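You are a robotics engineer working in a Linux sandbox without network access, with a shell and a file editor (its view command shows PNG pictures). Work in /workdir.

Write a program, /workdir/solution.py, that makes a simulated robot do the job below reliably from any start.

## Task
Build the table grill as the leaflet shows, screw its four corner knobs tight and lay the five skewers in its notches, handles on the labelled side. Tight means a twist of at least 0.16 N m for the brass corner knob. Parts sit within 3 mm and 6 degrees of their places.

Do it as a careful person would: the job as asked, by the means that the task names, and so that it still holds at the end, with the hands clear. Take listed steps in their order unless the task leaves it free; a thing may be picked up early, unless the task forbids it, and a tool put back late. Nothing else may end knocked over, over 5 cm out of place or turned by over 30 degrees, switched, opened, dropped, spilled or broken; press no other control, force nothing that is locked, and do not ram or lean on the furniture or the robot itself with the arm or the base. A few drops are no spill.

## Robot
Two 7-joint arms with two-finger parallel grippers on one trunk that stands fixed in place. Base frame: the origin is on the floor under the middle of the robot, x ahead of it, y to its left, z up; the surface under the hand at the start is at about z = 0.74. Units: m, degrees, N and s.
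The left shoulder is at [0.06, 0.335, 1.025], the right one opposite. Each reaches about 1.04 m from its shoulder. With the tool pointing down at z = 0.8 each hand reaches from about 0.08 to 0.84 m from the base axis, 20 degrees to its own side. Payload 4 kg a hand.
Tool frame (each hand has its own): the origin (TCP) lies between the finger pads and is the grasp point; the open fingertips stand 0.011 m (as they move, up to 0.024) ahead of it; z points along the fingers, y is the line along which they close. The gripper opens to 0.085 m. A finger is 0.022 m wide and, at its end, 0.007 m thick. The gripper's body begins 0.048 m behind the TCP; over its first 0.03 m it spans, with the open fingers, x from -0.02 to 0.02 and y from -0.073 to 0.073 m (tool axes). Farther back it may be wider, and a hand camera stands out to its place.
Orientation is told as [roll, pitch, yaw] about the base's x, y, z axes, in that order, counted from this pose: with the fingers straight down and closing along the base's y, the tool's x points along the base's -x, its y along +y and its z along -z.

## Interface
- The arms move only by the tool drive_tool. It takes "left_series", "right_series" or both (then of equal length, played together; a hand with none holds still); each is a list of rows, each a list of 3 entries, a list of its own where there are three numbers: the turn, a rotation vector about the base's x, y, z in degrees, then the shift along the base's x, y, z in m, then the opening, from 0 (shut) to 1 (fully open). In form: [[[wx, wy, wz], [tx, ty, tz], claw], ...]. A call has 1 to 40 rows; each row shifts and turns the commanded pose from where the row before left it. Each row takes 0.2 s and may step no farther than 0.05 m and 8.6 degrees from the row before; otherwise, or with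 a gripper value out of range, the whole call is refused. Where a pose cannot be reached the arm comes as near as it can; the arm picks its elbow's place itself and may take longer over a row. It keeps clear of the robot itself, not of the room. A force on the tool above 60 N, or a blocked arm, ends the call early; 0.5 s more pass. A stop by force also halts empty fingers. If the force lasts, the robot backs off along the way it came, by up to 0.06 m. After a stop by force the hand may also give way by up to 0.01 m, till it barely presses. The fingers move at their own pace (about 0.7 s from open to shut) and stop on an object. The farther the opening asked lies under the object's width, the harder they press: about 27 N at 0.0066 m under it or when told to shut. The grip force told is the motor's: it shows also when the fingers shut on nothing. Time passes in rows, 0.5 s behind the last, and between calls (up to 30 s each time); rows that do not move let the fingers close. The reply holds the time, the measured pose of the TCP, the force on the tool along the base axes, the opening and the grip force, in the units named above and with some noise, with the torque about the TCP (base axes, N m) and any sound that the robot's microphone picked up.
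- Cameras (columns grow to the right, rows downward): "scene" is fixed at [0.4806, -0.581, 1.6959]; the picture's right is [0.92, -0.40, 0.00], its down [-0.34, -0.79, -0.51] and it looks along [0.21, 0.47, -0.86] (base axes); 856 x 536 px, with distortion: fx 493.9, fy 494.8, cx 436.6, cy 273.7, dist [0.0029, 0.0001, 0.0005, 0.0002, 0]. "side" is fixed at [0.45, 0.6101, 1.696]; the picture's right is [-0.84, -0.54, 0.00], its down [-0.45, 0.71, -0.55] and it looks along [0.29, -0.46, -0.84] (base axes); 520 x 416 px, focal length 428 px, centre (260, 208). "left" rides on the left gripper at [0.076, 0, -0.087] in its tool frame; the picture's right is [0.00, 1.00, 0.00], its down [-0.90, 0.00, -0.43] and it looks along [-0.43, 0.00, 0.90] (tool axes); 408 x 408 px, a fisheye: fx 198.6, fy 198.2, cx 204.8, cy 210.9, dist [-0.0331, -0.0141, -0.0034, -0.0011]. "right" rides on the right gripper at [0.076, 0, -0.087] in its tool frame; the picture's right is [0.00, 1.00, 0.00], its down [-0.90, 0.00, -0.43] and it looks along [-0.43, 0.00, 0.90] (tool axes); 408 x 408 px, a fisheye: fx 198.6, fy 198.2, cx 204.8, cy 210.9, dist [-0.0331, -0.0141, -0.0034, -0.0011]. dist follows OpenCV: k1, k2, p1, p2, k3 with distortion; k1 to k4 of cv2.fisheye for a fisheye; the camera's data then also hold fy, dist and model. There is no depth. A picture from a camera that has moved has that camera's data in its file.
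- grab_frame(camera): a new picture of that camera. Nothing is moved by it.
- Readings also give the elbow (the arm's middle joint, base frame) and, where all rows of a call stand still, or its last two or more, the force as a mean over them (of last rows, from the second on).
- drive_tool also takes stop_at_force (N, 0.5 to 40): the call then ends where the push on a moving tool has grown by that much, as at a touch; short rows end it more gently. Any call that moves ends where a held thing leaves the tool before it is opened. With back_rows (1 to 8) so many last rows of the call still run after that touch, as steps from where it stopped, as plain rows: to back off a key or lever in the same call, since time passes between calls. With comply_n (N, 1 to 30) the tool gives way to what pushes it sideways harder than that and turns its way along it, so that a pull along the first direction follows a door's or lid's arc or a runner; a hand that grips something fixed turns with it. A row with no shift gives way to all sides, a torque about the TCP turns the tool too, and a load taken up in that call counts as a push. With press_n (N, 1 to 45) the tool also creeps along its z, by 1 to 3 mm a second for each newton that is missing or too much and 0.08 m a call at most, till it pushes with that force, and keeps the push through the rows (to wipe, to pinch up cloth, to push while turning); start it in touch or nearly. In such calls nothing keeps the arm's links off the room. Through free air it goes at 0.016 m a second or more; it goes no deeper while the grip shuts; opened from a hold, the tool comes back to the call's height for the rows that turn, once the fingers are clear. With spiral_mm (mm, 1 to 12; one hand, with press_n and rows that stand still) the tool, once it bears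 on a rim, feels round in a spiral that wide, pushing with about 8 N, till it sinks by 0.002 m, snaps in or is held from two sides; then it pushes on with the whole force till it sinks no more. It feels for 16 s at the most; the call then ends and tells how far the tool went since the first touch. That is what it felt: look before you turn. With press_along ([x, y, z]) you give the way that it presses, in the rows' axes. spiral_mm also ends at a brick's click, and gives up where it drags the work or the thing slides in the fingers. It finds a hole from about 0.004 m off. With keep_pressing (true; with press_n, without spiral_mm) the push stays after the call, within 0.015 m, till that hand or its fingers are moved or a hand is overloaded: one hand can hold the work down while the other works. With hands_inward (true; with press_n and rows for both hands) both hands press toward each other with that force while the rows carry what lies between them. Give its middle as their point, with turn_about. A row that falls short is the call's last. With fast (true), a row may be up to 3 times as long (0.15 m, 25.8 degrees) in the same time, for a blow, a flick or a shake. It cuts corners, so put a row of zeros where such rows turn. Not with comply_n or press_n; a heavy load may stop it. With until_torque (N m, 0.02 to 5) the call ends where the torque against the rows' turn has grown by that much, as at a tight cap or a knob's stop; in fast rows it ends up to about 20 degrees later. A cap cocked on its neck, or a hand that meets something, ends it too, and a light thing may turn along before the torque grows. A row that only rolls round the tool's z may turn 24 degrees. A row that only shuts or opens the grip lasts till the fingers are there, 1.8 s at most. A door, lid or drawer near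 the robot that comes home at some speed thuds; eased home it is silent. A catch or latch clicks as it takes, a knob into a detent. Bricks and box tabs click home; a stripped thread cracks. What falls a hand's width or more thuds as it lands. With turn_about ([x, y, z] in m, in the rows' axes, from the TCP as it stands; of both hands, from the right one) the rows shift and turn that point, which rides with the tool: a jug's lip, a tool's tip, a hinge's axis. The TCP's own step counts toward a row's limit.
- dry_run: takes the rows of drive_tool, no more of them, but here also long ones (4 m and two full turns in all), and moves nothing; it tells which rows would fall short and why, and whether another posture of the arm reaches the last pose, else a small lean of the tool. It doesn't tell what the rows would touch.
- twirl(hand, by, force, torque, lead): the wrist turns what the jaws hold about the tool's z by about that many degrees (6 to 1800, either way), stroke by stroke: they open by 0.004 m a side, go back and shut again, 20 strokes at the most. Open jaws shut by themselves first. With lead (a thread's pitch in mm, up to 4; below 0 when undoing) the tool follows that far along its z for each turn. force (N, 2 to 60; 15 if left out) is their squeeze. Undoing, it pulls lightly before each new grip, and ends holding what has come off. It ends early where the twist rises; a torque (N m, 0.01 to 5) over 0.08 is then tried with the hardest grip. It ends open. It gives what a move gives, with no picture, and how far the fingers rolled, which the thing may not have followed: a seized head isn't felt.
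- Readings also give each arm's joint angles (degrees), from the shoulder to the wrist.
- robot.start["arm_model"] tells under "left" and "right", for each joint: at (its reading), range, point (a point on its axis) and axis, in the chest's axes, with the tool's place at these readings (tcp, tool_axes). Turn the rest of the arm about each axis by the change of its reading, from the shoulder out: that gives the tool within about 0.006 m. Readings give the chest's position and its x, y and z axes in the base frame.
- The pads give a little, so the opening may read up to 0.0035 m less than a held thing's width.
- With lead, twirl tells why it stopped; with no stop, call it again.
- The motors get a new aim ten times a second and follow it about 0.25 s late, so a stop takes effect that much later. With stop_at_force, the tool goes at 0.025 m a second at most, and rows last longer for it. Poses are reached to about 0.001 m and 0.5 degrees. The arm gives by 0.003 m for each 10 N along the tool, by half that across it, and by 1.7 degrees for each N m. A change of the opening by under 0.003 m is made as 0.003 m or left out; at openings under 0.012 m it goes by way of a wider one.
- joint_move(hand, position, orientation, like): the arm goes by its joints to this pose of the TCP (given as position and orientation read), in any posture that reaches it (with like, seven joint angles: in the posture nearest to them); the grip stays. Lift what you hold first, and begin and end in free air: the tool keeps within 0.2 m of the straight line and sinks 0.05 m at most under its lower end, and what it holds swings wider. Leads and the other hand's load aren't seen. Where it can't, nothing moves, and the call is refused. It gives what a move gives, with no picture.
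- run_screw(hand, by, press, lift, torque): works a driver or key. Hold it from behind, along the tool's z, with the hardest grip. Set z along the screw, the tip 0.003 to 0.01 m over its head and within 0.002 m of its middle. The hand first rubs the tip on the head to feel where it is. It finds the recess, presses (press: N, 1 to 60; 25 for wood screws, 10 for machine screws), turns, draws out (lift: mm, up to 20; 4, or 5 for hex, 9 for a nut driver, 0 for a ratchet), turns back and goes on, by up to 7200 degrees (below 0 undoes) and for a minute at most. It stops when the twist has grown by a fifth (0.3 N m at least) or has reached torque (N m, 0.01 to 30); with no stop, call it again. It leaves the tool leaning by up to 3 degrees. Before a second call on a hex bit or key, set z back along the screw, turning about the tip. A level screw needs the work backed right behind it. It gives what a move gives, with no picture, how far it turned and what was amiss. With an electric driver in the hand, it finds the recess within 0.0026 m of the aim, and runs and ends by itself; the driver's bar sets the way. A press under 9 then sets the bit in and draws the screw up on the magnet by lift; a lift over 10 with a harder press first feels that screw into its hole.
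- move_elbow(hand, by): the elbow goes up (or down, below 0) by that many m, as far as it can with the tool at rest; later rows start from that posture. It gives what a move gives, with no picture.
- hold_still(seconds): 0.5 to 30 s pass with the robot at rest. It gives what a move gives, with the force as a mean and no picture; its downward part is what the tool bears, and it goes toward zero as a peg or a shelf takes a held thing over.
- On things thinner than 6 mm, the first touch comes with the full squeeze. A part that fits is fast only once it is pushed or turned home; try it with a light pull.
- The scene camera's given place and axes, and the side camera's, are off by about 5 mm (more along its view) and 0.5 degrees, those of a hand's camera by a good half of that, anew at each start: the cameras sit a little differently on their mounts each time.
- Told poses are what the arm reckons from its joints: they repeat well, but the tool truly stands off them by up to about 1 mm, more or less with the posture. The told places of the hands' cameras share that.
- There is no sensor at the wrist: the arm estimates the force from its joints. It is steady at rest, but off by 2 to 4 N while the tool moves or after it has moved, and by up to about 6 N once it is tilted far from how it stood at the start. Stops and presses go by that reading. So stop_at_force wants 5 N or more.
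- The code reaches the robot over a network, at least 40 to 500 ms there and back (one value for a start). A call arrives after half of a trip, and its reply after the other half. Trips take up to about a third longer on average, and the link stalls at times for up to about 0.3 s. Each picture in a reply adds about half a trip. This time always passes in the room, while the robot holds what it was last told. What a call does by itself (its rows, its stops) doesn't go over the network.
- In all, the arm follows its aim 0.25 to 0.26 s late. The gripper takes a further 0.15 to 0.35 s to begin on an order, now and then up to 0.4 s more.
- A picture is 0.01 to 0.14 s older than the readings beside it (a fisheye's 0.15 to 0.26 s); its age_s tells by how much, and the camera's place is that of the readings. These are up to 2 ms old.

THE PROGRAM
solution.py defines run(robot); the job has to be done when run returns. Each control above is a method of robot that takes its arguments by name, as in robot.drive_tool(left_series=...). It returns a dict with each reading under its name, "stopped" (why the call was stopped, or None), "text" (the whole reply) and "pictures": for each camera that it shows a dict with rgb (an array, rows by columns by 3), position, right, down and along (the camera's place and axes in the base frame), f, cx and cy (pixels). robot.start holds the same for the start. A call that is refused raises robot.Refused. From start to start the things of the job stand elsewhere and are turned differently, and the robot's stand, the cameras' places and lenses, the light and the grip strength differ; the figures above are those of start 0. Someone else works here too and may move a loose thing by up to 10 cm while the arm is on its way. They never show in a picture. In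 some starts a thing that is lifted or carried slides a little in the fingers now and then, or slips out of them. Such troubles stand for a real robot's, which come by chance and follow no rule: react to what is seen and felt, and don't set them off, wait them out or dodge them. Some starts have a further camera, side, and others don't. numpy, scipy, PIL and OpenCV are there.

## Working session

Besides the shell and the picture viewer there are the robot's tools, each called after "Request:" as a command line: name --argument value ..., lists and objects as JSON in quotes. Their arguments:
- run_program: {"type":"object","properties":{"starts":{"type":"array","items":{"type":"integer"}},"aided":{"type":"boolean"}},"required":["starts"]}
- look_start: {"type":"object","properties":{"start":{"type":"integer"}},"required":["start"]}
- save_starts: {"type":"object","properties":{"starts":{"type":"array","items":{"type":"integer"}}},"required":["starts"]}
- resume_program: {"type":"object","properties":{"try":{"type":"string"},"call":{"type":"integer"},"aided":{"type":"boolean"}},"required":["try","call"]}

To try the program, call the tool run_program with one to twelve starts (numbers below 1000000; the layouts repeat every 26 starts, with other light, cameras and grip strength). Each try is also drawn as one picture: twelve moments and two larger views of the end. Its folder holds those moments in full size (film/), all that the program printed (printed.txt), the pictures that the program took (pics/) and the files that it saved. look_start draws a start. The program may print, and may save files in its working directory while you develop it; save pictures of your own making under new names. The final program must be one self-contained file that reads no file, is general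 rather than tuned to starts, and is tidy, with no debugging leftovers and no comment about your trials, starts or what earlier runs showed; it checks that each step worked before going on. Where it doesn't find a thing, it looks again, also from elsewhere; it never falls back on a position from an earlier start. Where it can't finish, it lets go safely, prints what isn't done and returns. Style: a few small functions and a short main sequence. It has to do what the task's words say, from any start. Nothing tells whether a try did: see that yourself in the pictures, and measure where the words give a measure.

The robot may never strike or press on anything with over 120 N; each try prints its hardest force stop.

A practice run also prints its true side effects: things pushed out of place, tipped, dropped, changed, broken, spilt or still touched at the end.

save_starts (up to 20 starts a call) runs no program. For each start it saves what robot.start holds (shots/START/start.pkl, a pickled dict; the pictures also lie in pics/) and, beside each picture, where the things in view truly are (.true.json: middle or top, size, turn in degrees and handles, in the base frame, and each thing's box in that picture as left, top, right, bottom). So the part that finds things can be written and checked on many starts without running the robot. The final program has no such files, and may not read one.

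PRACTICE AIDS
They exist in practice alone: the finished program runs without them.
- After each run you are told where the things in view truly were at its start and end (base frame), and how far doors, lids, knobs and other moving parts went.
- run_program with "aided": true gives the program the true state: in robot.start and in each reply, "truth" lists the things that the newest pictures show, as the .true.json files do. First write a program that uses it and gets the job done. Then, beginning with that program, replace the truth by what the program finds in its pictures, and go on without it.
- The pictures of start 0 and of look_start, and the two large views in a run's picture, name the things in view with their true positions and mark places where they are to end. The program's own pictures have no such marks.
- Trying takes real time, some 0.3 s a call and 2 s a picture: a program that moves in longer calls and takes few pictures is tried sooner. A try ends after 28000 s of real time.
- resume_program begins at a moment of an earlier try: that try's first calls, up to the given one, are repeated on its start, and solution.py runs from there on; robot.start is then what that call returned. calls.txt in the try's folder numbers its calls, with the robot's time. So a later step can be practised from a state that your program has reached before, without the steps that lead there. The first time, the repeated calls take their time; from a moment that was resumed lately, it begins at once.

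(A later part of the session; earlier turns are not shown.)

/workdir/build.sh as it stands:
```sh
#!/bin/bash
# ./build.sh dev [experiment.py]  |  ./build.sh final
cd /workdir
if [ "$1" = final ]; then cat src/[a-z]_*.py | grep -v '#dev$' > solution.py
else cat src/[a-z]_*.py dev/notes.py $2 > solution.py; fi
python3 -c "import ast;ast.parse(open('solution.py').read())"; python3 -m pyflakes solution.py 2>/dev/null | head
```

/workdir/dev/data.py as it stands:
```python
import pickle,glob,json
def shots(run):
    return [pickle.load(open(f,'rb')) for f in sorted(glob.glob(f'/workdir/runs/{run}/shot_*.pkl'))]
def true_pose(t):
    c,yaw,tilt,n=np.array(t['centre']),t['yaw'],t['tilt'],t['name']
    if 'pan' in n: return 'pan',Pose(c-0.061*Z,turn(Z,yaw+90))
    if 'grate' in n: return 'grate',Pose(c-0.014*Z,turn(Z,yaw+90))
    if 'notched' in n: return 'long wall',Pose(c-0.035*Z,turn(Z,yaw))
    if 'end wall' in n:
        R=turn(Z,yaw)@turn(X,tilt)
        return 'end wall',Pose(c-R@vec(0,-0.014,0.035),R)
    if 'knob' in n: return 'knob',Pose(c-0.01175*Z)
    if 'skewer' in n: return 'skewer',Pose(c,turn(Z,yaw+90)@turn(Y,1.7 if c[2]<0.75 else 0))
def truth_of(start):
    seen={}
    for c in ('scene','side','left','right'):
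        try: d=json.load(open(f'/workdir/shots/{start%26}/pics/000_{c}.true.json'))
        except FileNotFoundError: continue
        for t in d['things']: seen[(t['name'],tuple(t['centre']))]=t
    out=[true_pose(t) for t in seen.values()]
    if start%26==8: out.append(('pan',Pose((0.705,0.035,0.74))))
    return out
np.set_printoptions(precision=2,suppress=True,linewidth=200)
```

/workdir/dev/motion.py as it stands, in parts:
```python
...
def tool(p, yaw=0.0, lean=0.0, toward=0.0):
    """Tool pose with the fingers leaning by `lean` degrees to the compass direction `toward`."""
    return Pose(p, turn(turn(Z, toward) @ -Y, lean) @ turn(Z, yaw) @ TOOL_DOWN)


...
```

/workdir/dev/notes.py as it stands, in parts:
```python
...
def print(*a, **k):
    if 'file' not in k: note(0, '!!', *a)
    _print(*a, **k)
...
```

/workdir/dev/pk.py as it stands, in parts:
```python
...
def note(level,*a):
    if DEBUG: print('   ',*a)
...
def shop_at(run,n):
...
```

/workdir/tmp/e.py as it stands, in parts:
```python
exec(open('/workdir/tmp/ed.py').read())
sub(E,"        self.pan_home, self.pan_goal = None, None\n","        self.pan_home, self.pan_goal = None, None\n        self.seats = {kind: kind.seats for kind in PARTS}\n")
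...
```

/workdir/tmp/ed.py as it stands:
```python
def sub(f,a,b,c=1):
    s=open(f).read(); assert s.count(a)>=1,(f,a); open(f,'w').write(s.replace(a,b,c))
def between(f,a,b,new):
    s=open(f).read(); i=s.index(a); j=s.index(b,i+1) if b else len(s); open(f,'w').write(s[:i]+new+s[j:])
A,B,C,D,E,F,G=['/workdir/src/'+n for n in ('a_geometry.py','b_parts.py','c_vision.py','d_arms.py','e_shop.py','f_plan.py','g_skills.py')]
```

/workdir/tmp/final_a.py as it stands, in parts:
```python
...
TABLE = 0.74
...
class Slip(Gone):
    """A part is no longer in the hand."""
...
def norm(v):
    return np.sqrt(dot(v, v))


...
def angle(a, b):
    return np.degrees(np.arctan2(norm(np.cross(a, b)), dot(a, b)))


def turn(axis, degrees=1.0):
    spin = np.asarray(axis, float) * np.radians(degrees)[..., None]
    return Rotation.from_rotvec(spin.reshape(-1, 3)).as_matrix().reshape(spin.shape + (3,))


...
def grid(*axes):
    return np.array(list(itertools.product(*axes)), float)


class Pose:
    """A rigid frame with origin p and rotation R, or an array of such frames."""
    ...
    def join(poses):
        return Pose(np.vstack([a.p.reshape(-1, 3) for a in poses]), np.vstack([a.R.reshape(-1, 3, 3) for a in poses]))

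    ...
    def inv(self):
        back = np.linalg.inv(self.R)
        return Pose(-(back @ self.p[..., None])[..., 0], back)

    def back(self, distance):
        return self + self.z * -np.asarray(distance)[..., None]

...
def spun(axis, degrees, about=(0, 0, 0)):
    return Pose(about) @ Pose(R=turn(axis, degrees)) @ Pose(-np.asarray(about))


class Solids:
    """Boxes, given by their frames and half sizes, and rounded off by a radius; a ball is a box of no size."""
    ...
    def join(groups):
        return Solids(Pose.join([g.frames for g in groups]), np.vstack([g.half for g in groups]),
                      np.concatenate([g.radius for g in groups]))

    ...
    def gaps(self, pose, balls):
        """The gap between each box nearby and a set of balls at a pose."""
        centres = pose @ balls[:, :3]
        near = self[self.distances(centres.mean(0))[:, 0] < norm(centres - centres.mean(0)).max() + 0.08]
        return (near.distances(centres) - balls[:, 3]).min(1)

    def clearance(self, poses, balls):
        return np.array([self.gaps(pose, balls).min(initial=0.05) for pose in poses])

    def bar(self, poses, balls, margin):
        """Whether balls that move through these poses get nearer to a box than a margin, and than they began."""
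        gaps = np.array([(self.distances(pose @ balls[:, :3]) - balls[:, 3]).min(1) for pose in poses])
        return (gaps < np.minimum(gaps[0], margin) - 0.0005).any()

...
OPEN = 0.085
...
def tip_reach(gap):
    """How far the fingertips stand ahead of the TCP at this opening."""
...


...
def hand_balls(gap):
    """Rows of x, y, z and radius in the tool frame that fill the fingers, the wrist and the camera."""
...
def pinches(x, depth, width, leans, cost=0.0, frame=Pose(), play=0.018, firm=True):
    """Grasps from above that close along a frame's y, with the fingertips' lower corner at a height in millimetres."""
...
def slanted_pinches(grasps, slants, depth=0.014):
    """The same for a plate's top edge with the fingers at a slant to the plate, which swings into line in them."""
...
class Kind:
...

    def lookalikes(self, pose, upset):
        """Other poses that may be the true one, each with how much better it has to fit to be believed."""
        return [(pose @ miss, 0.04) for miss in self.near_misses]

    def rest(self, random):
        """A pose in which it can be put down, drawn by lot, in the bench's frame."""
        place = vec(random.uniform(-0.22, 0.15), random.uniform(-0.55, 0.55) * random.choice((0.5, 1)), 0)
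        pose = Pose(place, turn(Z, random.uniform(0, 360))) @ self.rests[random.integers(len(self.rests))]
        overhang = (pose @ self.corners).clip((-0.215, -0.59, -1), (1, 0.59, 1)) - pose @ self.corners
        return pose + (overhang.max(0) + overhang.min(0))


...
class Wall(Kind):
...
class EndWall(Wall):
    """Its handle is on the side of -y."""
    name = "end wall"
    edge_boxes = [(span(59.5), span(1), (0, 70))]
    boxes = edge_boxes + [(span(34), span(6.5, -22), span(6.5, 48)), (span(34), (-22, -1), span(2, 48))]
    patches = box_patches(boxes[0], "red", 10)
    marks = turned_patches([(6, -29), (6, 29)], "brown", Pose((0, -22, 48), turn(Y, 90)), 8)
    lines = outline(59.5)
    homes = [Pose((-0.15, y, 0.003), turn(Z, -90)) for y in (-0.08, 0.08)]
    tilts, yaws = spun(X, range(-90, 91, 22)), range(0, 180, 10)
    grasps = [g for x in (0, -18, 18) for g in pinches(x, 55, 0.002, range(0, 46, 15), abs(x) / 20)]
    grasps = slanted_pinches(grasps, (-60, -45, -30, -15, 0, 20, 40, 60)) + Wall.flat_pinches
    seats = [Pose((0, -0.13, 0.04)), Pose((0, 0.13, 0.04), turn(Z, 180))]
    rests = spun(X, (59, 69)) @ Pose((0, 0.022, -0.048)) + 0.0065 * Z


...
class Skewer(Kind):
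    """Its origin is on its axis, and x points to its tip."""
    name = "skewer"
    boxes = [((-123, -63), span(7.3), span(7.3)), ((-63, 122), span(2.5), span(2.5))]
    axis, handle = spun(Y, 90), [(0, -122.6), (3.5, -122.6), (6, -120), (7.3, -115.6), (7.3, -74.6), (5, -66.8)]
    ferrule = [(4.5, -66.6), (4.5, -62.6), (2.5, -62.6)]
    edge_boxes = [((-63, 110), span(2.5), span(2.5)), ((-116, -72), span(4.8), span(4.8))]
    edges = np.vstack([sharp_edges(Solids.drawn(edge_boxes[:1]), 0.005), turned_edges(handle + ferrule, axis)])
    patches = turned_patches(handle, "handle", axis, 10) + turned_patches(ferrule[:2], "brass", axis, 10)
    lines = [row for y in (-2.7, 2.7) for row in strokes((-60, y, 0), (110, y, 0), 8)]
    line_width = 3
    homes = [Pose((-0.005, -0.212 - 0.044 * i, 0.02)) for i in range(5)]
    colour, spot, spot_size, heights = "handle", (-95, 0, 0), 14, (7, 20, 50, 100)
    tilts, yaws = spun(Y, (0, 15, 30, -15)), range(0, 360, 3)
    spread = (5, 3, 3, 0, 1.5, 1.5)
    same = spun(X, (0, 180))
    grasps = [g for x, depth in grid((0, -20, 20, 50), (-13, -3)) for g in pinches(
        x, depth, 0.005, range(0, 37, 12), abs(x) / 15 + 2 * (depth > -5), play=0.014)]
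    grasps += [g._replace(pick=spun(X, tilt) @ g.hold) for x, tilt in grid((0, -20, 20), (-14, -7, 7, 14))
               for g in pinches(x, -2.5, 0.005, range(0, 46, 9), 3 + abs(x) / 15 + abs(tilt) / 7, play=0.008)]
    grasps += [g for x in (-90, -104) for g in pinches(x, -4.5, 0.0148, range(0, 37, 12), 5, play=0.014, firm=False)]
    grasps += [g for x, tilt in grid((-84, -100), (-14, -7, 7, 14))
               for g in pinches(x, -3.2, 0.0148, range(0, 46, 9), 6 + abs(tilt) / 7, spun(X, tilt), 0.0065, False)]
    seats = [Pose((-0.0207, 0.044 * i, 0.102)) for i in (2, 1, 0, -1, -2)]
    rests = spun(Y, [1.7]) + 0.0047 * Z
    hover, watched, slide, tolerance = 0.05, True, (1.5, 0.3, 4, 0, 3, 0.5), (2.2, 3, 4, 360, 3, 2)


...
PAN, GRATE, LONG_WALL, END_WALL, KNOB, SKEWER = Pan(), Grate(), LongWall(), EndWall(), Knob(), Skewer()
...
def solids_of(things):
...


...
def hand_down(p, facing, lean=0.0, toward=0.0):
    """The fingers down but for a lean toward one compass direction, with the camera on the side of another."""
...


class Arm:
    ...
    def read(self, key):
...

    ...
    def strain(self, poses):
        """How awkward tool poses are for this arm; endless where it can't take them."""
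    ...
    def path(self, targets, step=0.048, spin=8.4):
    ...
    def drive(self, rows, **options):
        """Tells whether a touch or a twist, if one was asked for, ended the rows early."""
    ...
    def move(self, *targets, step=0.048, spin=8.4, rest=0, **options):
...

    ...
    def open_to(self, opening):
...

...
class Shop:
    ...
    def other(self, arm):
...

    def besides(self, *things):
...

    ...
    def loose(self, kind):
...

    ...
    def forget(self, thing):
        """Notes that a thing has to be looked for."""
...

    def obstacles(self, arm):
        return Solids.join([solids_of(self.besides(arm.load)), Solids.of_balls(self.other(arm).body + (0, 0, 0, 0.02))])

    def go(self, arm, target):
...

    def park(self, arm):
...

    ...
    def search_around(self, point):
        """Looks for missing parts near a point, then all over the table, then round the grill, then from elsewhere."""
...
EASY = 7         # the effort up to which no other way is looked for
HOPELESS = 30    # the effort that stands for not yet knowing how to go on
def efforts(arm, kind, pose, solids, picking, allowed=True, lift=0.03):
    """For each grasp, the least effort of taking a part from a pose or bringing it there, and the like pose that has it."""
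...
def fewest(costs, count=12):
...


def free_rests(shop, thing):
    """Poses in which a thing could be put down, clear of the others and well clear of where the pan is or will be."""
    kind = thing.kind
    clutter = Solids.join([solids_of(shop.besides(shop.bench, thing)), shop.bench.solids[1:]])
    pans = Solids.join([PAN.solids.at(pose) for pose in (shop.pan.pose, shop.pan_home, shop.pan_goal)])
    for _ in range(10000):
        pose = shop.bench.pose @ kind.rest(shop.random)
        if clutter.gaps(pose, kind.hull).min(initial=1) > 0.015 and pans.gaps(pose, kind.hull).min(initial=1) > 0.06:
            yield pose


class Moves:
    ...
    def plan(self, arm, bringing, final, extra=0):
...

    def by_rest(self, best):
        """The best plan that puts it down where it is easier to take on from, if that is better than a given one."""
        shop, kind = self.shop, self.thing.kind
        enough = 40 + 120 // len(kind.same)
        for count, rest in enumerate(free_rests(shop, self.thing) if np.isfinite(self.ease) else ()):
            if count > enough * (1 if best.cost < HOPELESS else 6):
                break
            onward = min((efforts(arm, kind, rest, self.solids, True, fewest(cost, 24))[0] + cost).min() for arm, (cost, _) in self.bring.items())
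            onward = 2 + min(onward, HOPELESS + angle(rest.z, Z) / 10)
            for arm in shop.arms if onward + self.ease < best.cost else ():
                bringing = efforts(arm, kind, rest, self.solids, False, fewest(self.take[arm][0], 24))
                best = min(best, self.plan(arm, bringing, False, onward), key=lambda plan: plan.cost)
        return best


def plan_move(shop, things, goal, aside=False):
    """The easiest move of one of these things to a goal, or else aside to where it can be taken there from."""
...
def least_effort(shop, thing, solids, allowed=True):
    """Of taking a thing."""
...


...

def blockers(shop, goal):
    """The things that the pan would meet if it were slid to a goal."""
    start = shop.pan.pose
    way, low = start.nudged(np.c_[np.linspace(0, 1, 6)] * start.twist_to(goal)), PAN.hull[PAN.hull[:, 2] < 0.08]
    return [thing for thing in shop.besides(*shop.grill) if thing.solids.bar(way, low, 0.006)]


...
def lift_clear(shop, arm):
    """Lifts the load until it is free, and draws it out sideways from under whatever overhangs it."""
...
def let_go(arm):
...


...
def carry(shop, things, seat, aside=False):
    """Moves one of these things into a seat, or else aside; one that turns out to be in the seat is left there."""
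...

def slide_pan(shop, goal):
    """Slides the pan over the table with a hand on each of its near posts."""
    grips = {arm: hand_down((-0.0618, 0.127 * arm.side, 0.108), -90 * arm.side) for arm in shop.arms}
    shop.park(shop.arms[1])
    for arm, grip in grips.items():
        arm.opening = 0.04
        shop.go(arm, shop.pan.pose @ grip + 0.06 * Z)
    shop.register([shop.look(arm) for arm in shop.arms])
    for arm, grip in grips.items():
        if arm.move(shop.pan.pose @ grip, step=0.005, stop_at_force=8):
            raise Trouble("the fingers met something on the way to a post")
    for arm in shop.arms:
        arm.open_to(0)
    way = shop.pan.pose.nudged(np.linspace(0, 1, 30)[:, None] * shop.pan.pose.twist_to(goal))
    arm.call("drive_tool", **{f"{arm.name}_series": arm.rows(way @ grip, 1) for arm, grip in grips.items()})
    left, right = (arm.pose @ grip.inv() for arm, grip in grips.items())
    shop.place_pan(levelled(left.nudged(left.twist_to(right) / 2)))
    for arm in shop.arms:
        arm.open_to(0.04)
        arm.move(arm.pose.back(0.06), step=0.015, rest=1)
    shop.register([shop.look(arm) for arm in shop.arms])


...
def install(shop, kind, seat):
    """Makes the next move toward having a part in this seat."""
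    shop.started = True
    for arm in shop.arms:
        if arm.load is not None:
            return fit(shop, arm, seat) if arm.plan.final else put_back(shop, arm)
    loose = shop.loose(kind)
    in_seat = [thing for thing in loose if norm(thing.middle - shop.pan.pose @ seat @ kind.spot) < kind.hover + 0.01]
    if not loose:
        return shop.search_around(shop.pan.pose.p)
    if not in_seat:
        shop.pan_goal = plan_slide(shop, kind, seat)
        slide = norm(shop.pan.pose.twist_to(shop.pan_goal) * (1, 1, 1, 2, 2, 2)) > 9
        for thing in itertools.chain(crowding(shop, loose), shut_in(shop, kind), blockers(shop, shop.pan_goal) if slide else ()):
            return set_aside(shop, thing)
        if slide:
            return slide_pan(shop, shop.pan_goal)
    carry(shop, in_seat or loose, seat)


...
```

```bash
cd /workdir; cat > tmp/e30.py <<'E'
exec(open('/workdir/tmp/ed.py').read())
sub(B,'14, (7, 20, 50, 100)','14, (7, 20, 50, 100, 113)')
sub(B,'''    def lookalikes(self, pose, upset):
        """Other poses''','''    def fallen(self, pose):
        return False

    def lookalikes(self, pose, upset):
        """Other poses''')
sub(B,'''    def rest(self, random):
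        """It has to lie with''','''    def fallen(self, pose):
        """Whether it lies on a bare face, more flat than upright."""
        return (pose @ self.same).y[:, 2].min() < -0.7

    def rest(self, random):
        """It has to lie with''')
sub(B,'''    grasps = slanted_pinches(grasps, (-60, -45, -30, -15, 0, 20, 40, 60)) + Wall.flat_pinches
''','''    corner_pinches = [g for x in (-48, 48) for g in pinches(x, 55, 0.002, (0, 15, 30), 2)]     # these pass by the handle
    grasps = slanted_pinches(grasps, (-60, -45, -30, -15, 0, 20)) + slanted_pinches(corner_pinches, (40, 60)) + Wall.flat_pinches
''')
sub(F,'''def free_rests(shop, thing):
    """Poses in which a thing could be put down, clear of the others and well clear of where the pan is or will be."""
    kind = thing.kind
    clutter = Solids.join([solids_of(shop.besides(shop.bench, thing)), shop.bench.solids[1:]])
''','''def free_rests(shop, thing):
    """Poses in which a thing could be put down, clear of the others and well clear of where the pan is or will be."""
    kind, clutter = thing.kind, shop.clutter(thing)
''')
sub(E,'''    def obstacles(self, arm):''','''    def clutter(self, thing):
        """All that stands on the table besides a thing."""
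        return Solids.join([solids_of(self.besides(self.bench, thing)), self.bench.solids[1:]])

    def obstacles(self, arm):''')
sub(F,'''        enough = 40 + 120 // len(kind.same)
''','''        enough = 40 + 120 // len(kind.same)
        useful = {arm: np.where(fewest(cost, 24), cost, np.inf) for arm, (cost, _) in self.bring.items()}
        if kind.fallen(self.thing.pose):     # any hold on its top edge is a step ahead
            useful = {arm: np.where(kind.firm, np.minimum(cost, 2 * EASY), np.inf) for arm, (cost, _) in self.bring.items()}
''')
sub(F,'''            onward = min((efforts(arm, kind, rest, self.solids, True, fewest(cost, 24))[0] + cost).min() for arm, (cost, _) in self.bring.items())
''','''            onward = min((efforts(arm, kind, rest, self.solids, True, cost < np.inf)[0] + cost).min() for arm, cost in useful.items())
''')
sub(F,'''def blockers(shop, goal):''','''def hemmed_in(shop, thing):
    """Whether it has fallen over, lies low and close by something else, and offers no good hold; now and then it is let be."""
    kind, pose = thing.kind, thing.pose
    if thing.tries % 3 == 0 or not kind.fallen(pose) or (pose @ kind.corners)[:, 2].min() > TABLE + 0.024:
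        return False
    no_hold = thing.tries > 3 or np.isinf(least_effort(shop, thing, solids_of(shop.besides(thing)), kind.firm))
    return no_hold and shop.clutter(thing).gaps(pose, kind.hull).min(initial=1) < 0.02


def plan_drag(shop, wall):
    """The arm, the pose of its shut fingertips on a fallen wall, and the shift that gives the wall more room, if there is one."""
    hull, clutter, options = wall.kind.hull, shop.clutter(wall), []
    for size, way in itertools.product((0.025, 0.045, 0.07, 0.1), turn(Z, range(0, 360, 15)) @ X):
        poses, (x, y, _) = wall.pose + np.linspace(0 * X, size * way, 8), shop.bench.pose.inv() @ (wall.middle + size * way)
        room = min(clutter.gaps(poses[-1], hull).min(initial=1), 0.03)
        if room > 0.012 and x > -0.2 and abs(y) < 0.57 and not clutter.bar(poses, hull, 0.004):
            options.append((size / 5 - room, size * way))
    facing, lean, toward = grid(range(0, 360, 30), (0, 12, 24), range(0, 360, 45)).T
    tools = hand_down(wall.pose @ (0.022 * Z), facing, lean, toward).back(tip_reach(0))
    solids = Solids.join([solids_of(shop.besides(wall)), wall.solids[1:]])
    for _, shift in sorted(options, key=lambda option: option[0])[:8]:
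        costs = {arm: np.maximum(arm.strain(tools + 0.04 * Z), arm.strain(tools + shift)) + lean / 8 for arm in shop.arms}
        arm = min(costs, key=lambda arm: costs[arm].min())
        for i in np.argsort(costs[arm])[:40]:
            way = tools[i] + 0.008 * Z
            if costs[arm][i] < np.inf and min(solids.clearance([way], hand_balls(0)), clutter.clearance([way + shift], hand_balls(0))) > 0.002:
                return arm, tools[i], shift


def blockers(shop, goal):''')
sub(G,'''def slide_pan(shop, goal):''','''def drag(shop, wall, arm, tool, shift):
    """Draws a fallen wall over the table with the fingertips pressed on it, and looks where it has got to."""
    note(0, 'drag', wall.kind.name, arm.name, (wall.middle * 1000).round(), (shift * 1000).round(), 'lean %.0f' % angle(tool.z, -Z))  #dev
    wall.tries += 1
    shop.park(shop.other(arm))
    arm.opening = 0
    shop.go(arm, tool + 0.04 * Z)
    if arm.move(tool + -0.012 * Z, step=0.005, stop_at_force=6):
        rows = arm.rows(arm.pose[None], 4) + arm.rows(arm.path([arm.pose + shift], 0.004))
        arm.drive(rows, press_n=14, press_along=[0, 0, -1])
        note(1, 'dragged', ((arm.pose.p - tool.p) * 1000).round(), arm.read('force'), arm.state['stopped'])  #dev
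    arm.move(arm.pose + 0.05 * Z, step=0.015)
    shop.forget(wall)
    shop.search_around(shop.lost.pop() + shift)


def slide_pan(shop, goal):''')
sub(G,'''        return shop.search_around(shop.pan.pose.p)
    if not in_seat:
''','''        return shop.search_around(shop.pan.pose.p)
    for thing in loose:
        if hemmed_in(shop, thing) and (way := plan_drag(shop, thing)):
            return drag(shop, thing, *way)
    if not in_seat:
''')
sub(G,'''    carry(shop, in_seat or loose, seat)
''','''    astray = [thing for thing in loose if 0 < thing.tries < 4]     # these may lie on the others
    carry(shop, in_seat or astray or loose, seat)
''')
E
python3 tmp/e30.py; ./build.sh final; python3 tmp/lint.py
cat > tmp/w6.py <<'E'
import sys,re; sys.path.insert(0,'/workdir/dev')
from pk import *
import pk
pk.DEBUG=1
for run,n,kind in (('029_start78',59,LONG_WALL),('029_start91',64,LONG_WALL),('029_start91',78,LONG_WALL),('029_start86',102,LONG_WALL),('029_start86',148,END_WALL),('029_start86',153,END_WALL),('029_start83',45,LONG_WALL)):
    shop=shop_at(run,n); shop.pan_home=shop.pan_goal=shop.pan.pose
    wall=[t for t in shop.loose(kind) if kind.fallen(t.pose)][0]; wall.tries=1
    t0=time.time(); h=hemmed_in(shop,wall); w=plan_drag(shop,wall)
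    print(run,n,(wall.middle*1000).round(),h,w and (w[0].name,angle(w[1].z,-Z).round(),(w[2]*1000).round()),'%.1f s'%(time.time()-t0))
    if w and h: wall.pose=wall.pose+w[2]
    for seat in kind.seats:
        t0=time.time()
        try:
            p=plan_move(shop,[wall],shop.pan.pose@seat); print('   %.1f s'%(time.time()-t0))
        except Trouble as e: print('   ',e)
E
python3 tmp/w6.py
```

```text
undefined []
never used ['run']
attrs never read set()
unused in fallen {'pose'}
unused in lookalikes {'upset'}
max line 145 over 130: 20 over 120: 67
029_start78 59 [669. 360. 741.] True ('left', np.float64(0.0), array([18., 18.,  0.])) 0.6 s
    plan long wall left 22.8 False [687. 378. 741.] lean 90 slant 0 [563. 597. 741.]
   1.4 s
    plan long wall left 10.0 False [687. 378. 741.] lean 90 slant 0 [561. 597. 741.]
   1.7 s
029_start91 64 [671. 338. 753.] True ('left', np.float64(0.0), array([23., 39.,  0.])) 0.4 s
    plan long wall left 24.3 False [693. 377. 753.] lean 90 slant 0 [616. 598. 741.]
   1.3 s
    plan long wall left 11.5 False [693. 377. 753.] lean 90 slant 0 [608. 598. 741.]
   1.5 sTraceback (most recent call last):
  File "/workdir/tmp/w6.py", line 7, in <module>
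    wall=[t for t in shop.loose(kind) if kind.fallen(t.pose)][0]; wall.tries=1
         ~~~~~~~~~~~~~~~~~~~~~~~~~~~~~~~~~~~~~~~~~~~~~~~~~~~~^^^
IndexError: list index out of range
```

```bash
cd /workdir; python3 - <<'E'
exec(open('/workdir/tmp/ed.py').read())
sub(F,'np.minimum(cost, 2 * EASY)','np.minimum(cost, HOPELESS - EASY)')
sub('/workdir/tmp/w6.py',"('029_start91',78,LONG_WALL)","('029_start91',79,LONG_WALL)")
sub('/workdir/tmp/w6.py',"    wall=[t for t in shop.loose(kind) if kind.fallen(t.pose)][0]; wall.tries=1","    walls=[t for t in shop.loose(kind) if kind.fallen(t.pose)]\n    if not walls: print('no wall',run,n); continue\n    wall=walls[0]; wall.tries=1")
sub('/workdir/tmp/w6.py',"        t0=time.time()\n        try","        t0=time.time()\n        if any(t.seat and t.kind is kind and norm(t.pose.p-shop.pan.pose@seat.p)<0.02 for t in shop.things): continue\n        try")
E
python3 tmp/w6.py
```

```text
029_start78 59 [669. 360. 741.] True ('left', np.float64(0.0), array([18., 18.,  0.])) 0.6 s
    plan long wall left 10.0 False [687. 378. 741.] lean 90 slant 0 [563. 597. 741.]
   1.6 s
029_start91 64 [671. 338. 753.] True ('left', np.float64(0.0), array([23., 39.,  0.])) 0.4 s
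    plan long wall left 11.5 False [693. 377. 753.] lean 90 slant 0 [616. 598. 741.]
   1.7 s
no wall 029_start91 79
029_start86 102 [605. 132. 769.] True ('left', np.float64(0.0), array([-71.,  71.,   0.])) 0.2 s
    plan long wall left 3.4 True [534. 203. 769.] lean 30 slant 34 
   0.3 s
029_start86 148 [564. 362. 742.] True ('left', np.float64(0.0), array([-22.,  12.,   0.])) 0.5 s
    plan end wall left 22.5 False [543. 374. 742.] lean 90 slant 0 [515. -30. 741.]
   5.0 s
029_start86 153 [481.  15. 741.] False None 0.1 s
    plan end wall left 6.5 False [481.  15. 741.] lean 15 slant 58 [575. 528. 741.]
   5.1 s
029_start83 45 [678. 273. 744.] True None 0.2 s
    there is no way to move the long wall
    there is no way to move the long wall
```

```bash
cd /workdir; cat > dev/x31.py <<'E'
EX = dict(rng=None, carries=collections.Counter(), plan={}, due=None, group=None, last=0)
def undone(shop, old=undone):
    now = shop.arms[0].state['time']
    if EX['rng'] is None:
        seed = int(shop.arms[0].robot.start['pictures']['left']['rgb'].astype(np.int64).sum())
        rng = EX['rng'] = np.random.default_rng(seed)
        EX['group'] = 'walls' if rng.random() < 0.66 else 'skewers'
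        EX['plan'] = {LONG_WALL: [1 + rng.integers(2)], END_WALL: [2]} if EX['group'] == 'walls' else {SKEWER: [1, 3, 5]}
        shop.seats[KNOB] = []
        if EX['group'] == 'walls': shop.seats[SKEWER] = []; shop.checked = True
        note(0, 'STAGE', EX['group'], {k.name: v for k, v in EX['plan'].items()})
    if now > max(EX['last'] + 600, 1000) or now > 2200:
        print('TIME LIMIT', list(old(shop))); return {}
    return old(shop)
def shut_in(shop, kind, old=shut_in):
    return (t for t in old(shop, kind) if shop.seats[t.kind])
def pick(shop, plan, views, old=pick):
    EX['due'] = None
    old(shop, plan, views)
    kind = plan.thing.kind
    EX['carries'][kind] += 1
    if EX['carries'][kind] in EX['plan'].get(kind, ()):
        EX['last'] = plan.arm.state['time']
        if kind is END_WALL:
            arm, thing = plan.arm, plan.thing
            lift_clear(shop, arm)
            for _ in range(3000):
                pose = Pose((EX['rng'].uniform(0.56, 0.8), EX['rng'].uniform(-0.5, 0.5), TABLE + 0.004), turn(Z, EX['rng'].uniform(0, 360)))
                flat, pose = pose @ spun(X, -90), pose @ spun(X, -35)
                if shop.clutter(thing).gaps(flat, kind.hull).min(initial=1) > 0.006 and arm.strain(pose @ arm.hold) < 2 and solids_of(shop.besides(thing)).gaps(pose @ arm.hold, hand_balls(0.04)).min(initial=1) > 0.01:
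                    shop.go(arm, pose @ arm.hold + 0.03 * Z); arm.move(pose @ arm.hold, step=0.01)
                    let_go(arm); arm.open_to(0)
                    note(0, 'STAGED DROP', kind.name, (thing.middle * 1000).round())
                    raise Slip(thing)
        else:
            EX['due'] = int(EX['rng'].integers(9, 15) if kind is LONG_WALL else EX['rng'].integers(8, 24))
def drive(self, rows, old=Arm.drive, **options):
    if self.load is not None and EX['due'] is not None and self.opening == 0:
        if len(rows) > EX['due'] or options:
            n, thing, EX['due'] = 0 if options else EX['due'], self.load, None
            self.opening = min(self.gap + 0.012, OPEN)
            old(self, rows[:n] + [[r[0], r[1], self.opening / OPEN] for r in rows[n:n + 2]])
            thing.pose, self.load = self.pose @ self.hold.inv(), None
            note(0, 'STAGED DROP', thing.kind.name, n, (thing.middle * 1000).round())
            self.open_to(0)
            raise Slip(thing)
        EX['due'] -= len(rows)
    return old(self, rows, **options)
Arm.drive = drive
E
./build.sh dev; timeout 400 python3 dev/fake.py 0,22 2>&1 | tail -8 | cut -c1-200; ./build.sh dev dev/x31.py
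```

```text
0 ok t1333 c55 relays 0 slides 0 maxcost 7.5
22 ok t1429 c88 relays 3 slides 0 maxcost 7.6
```

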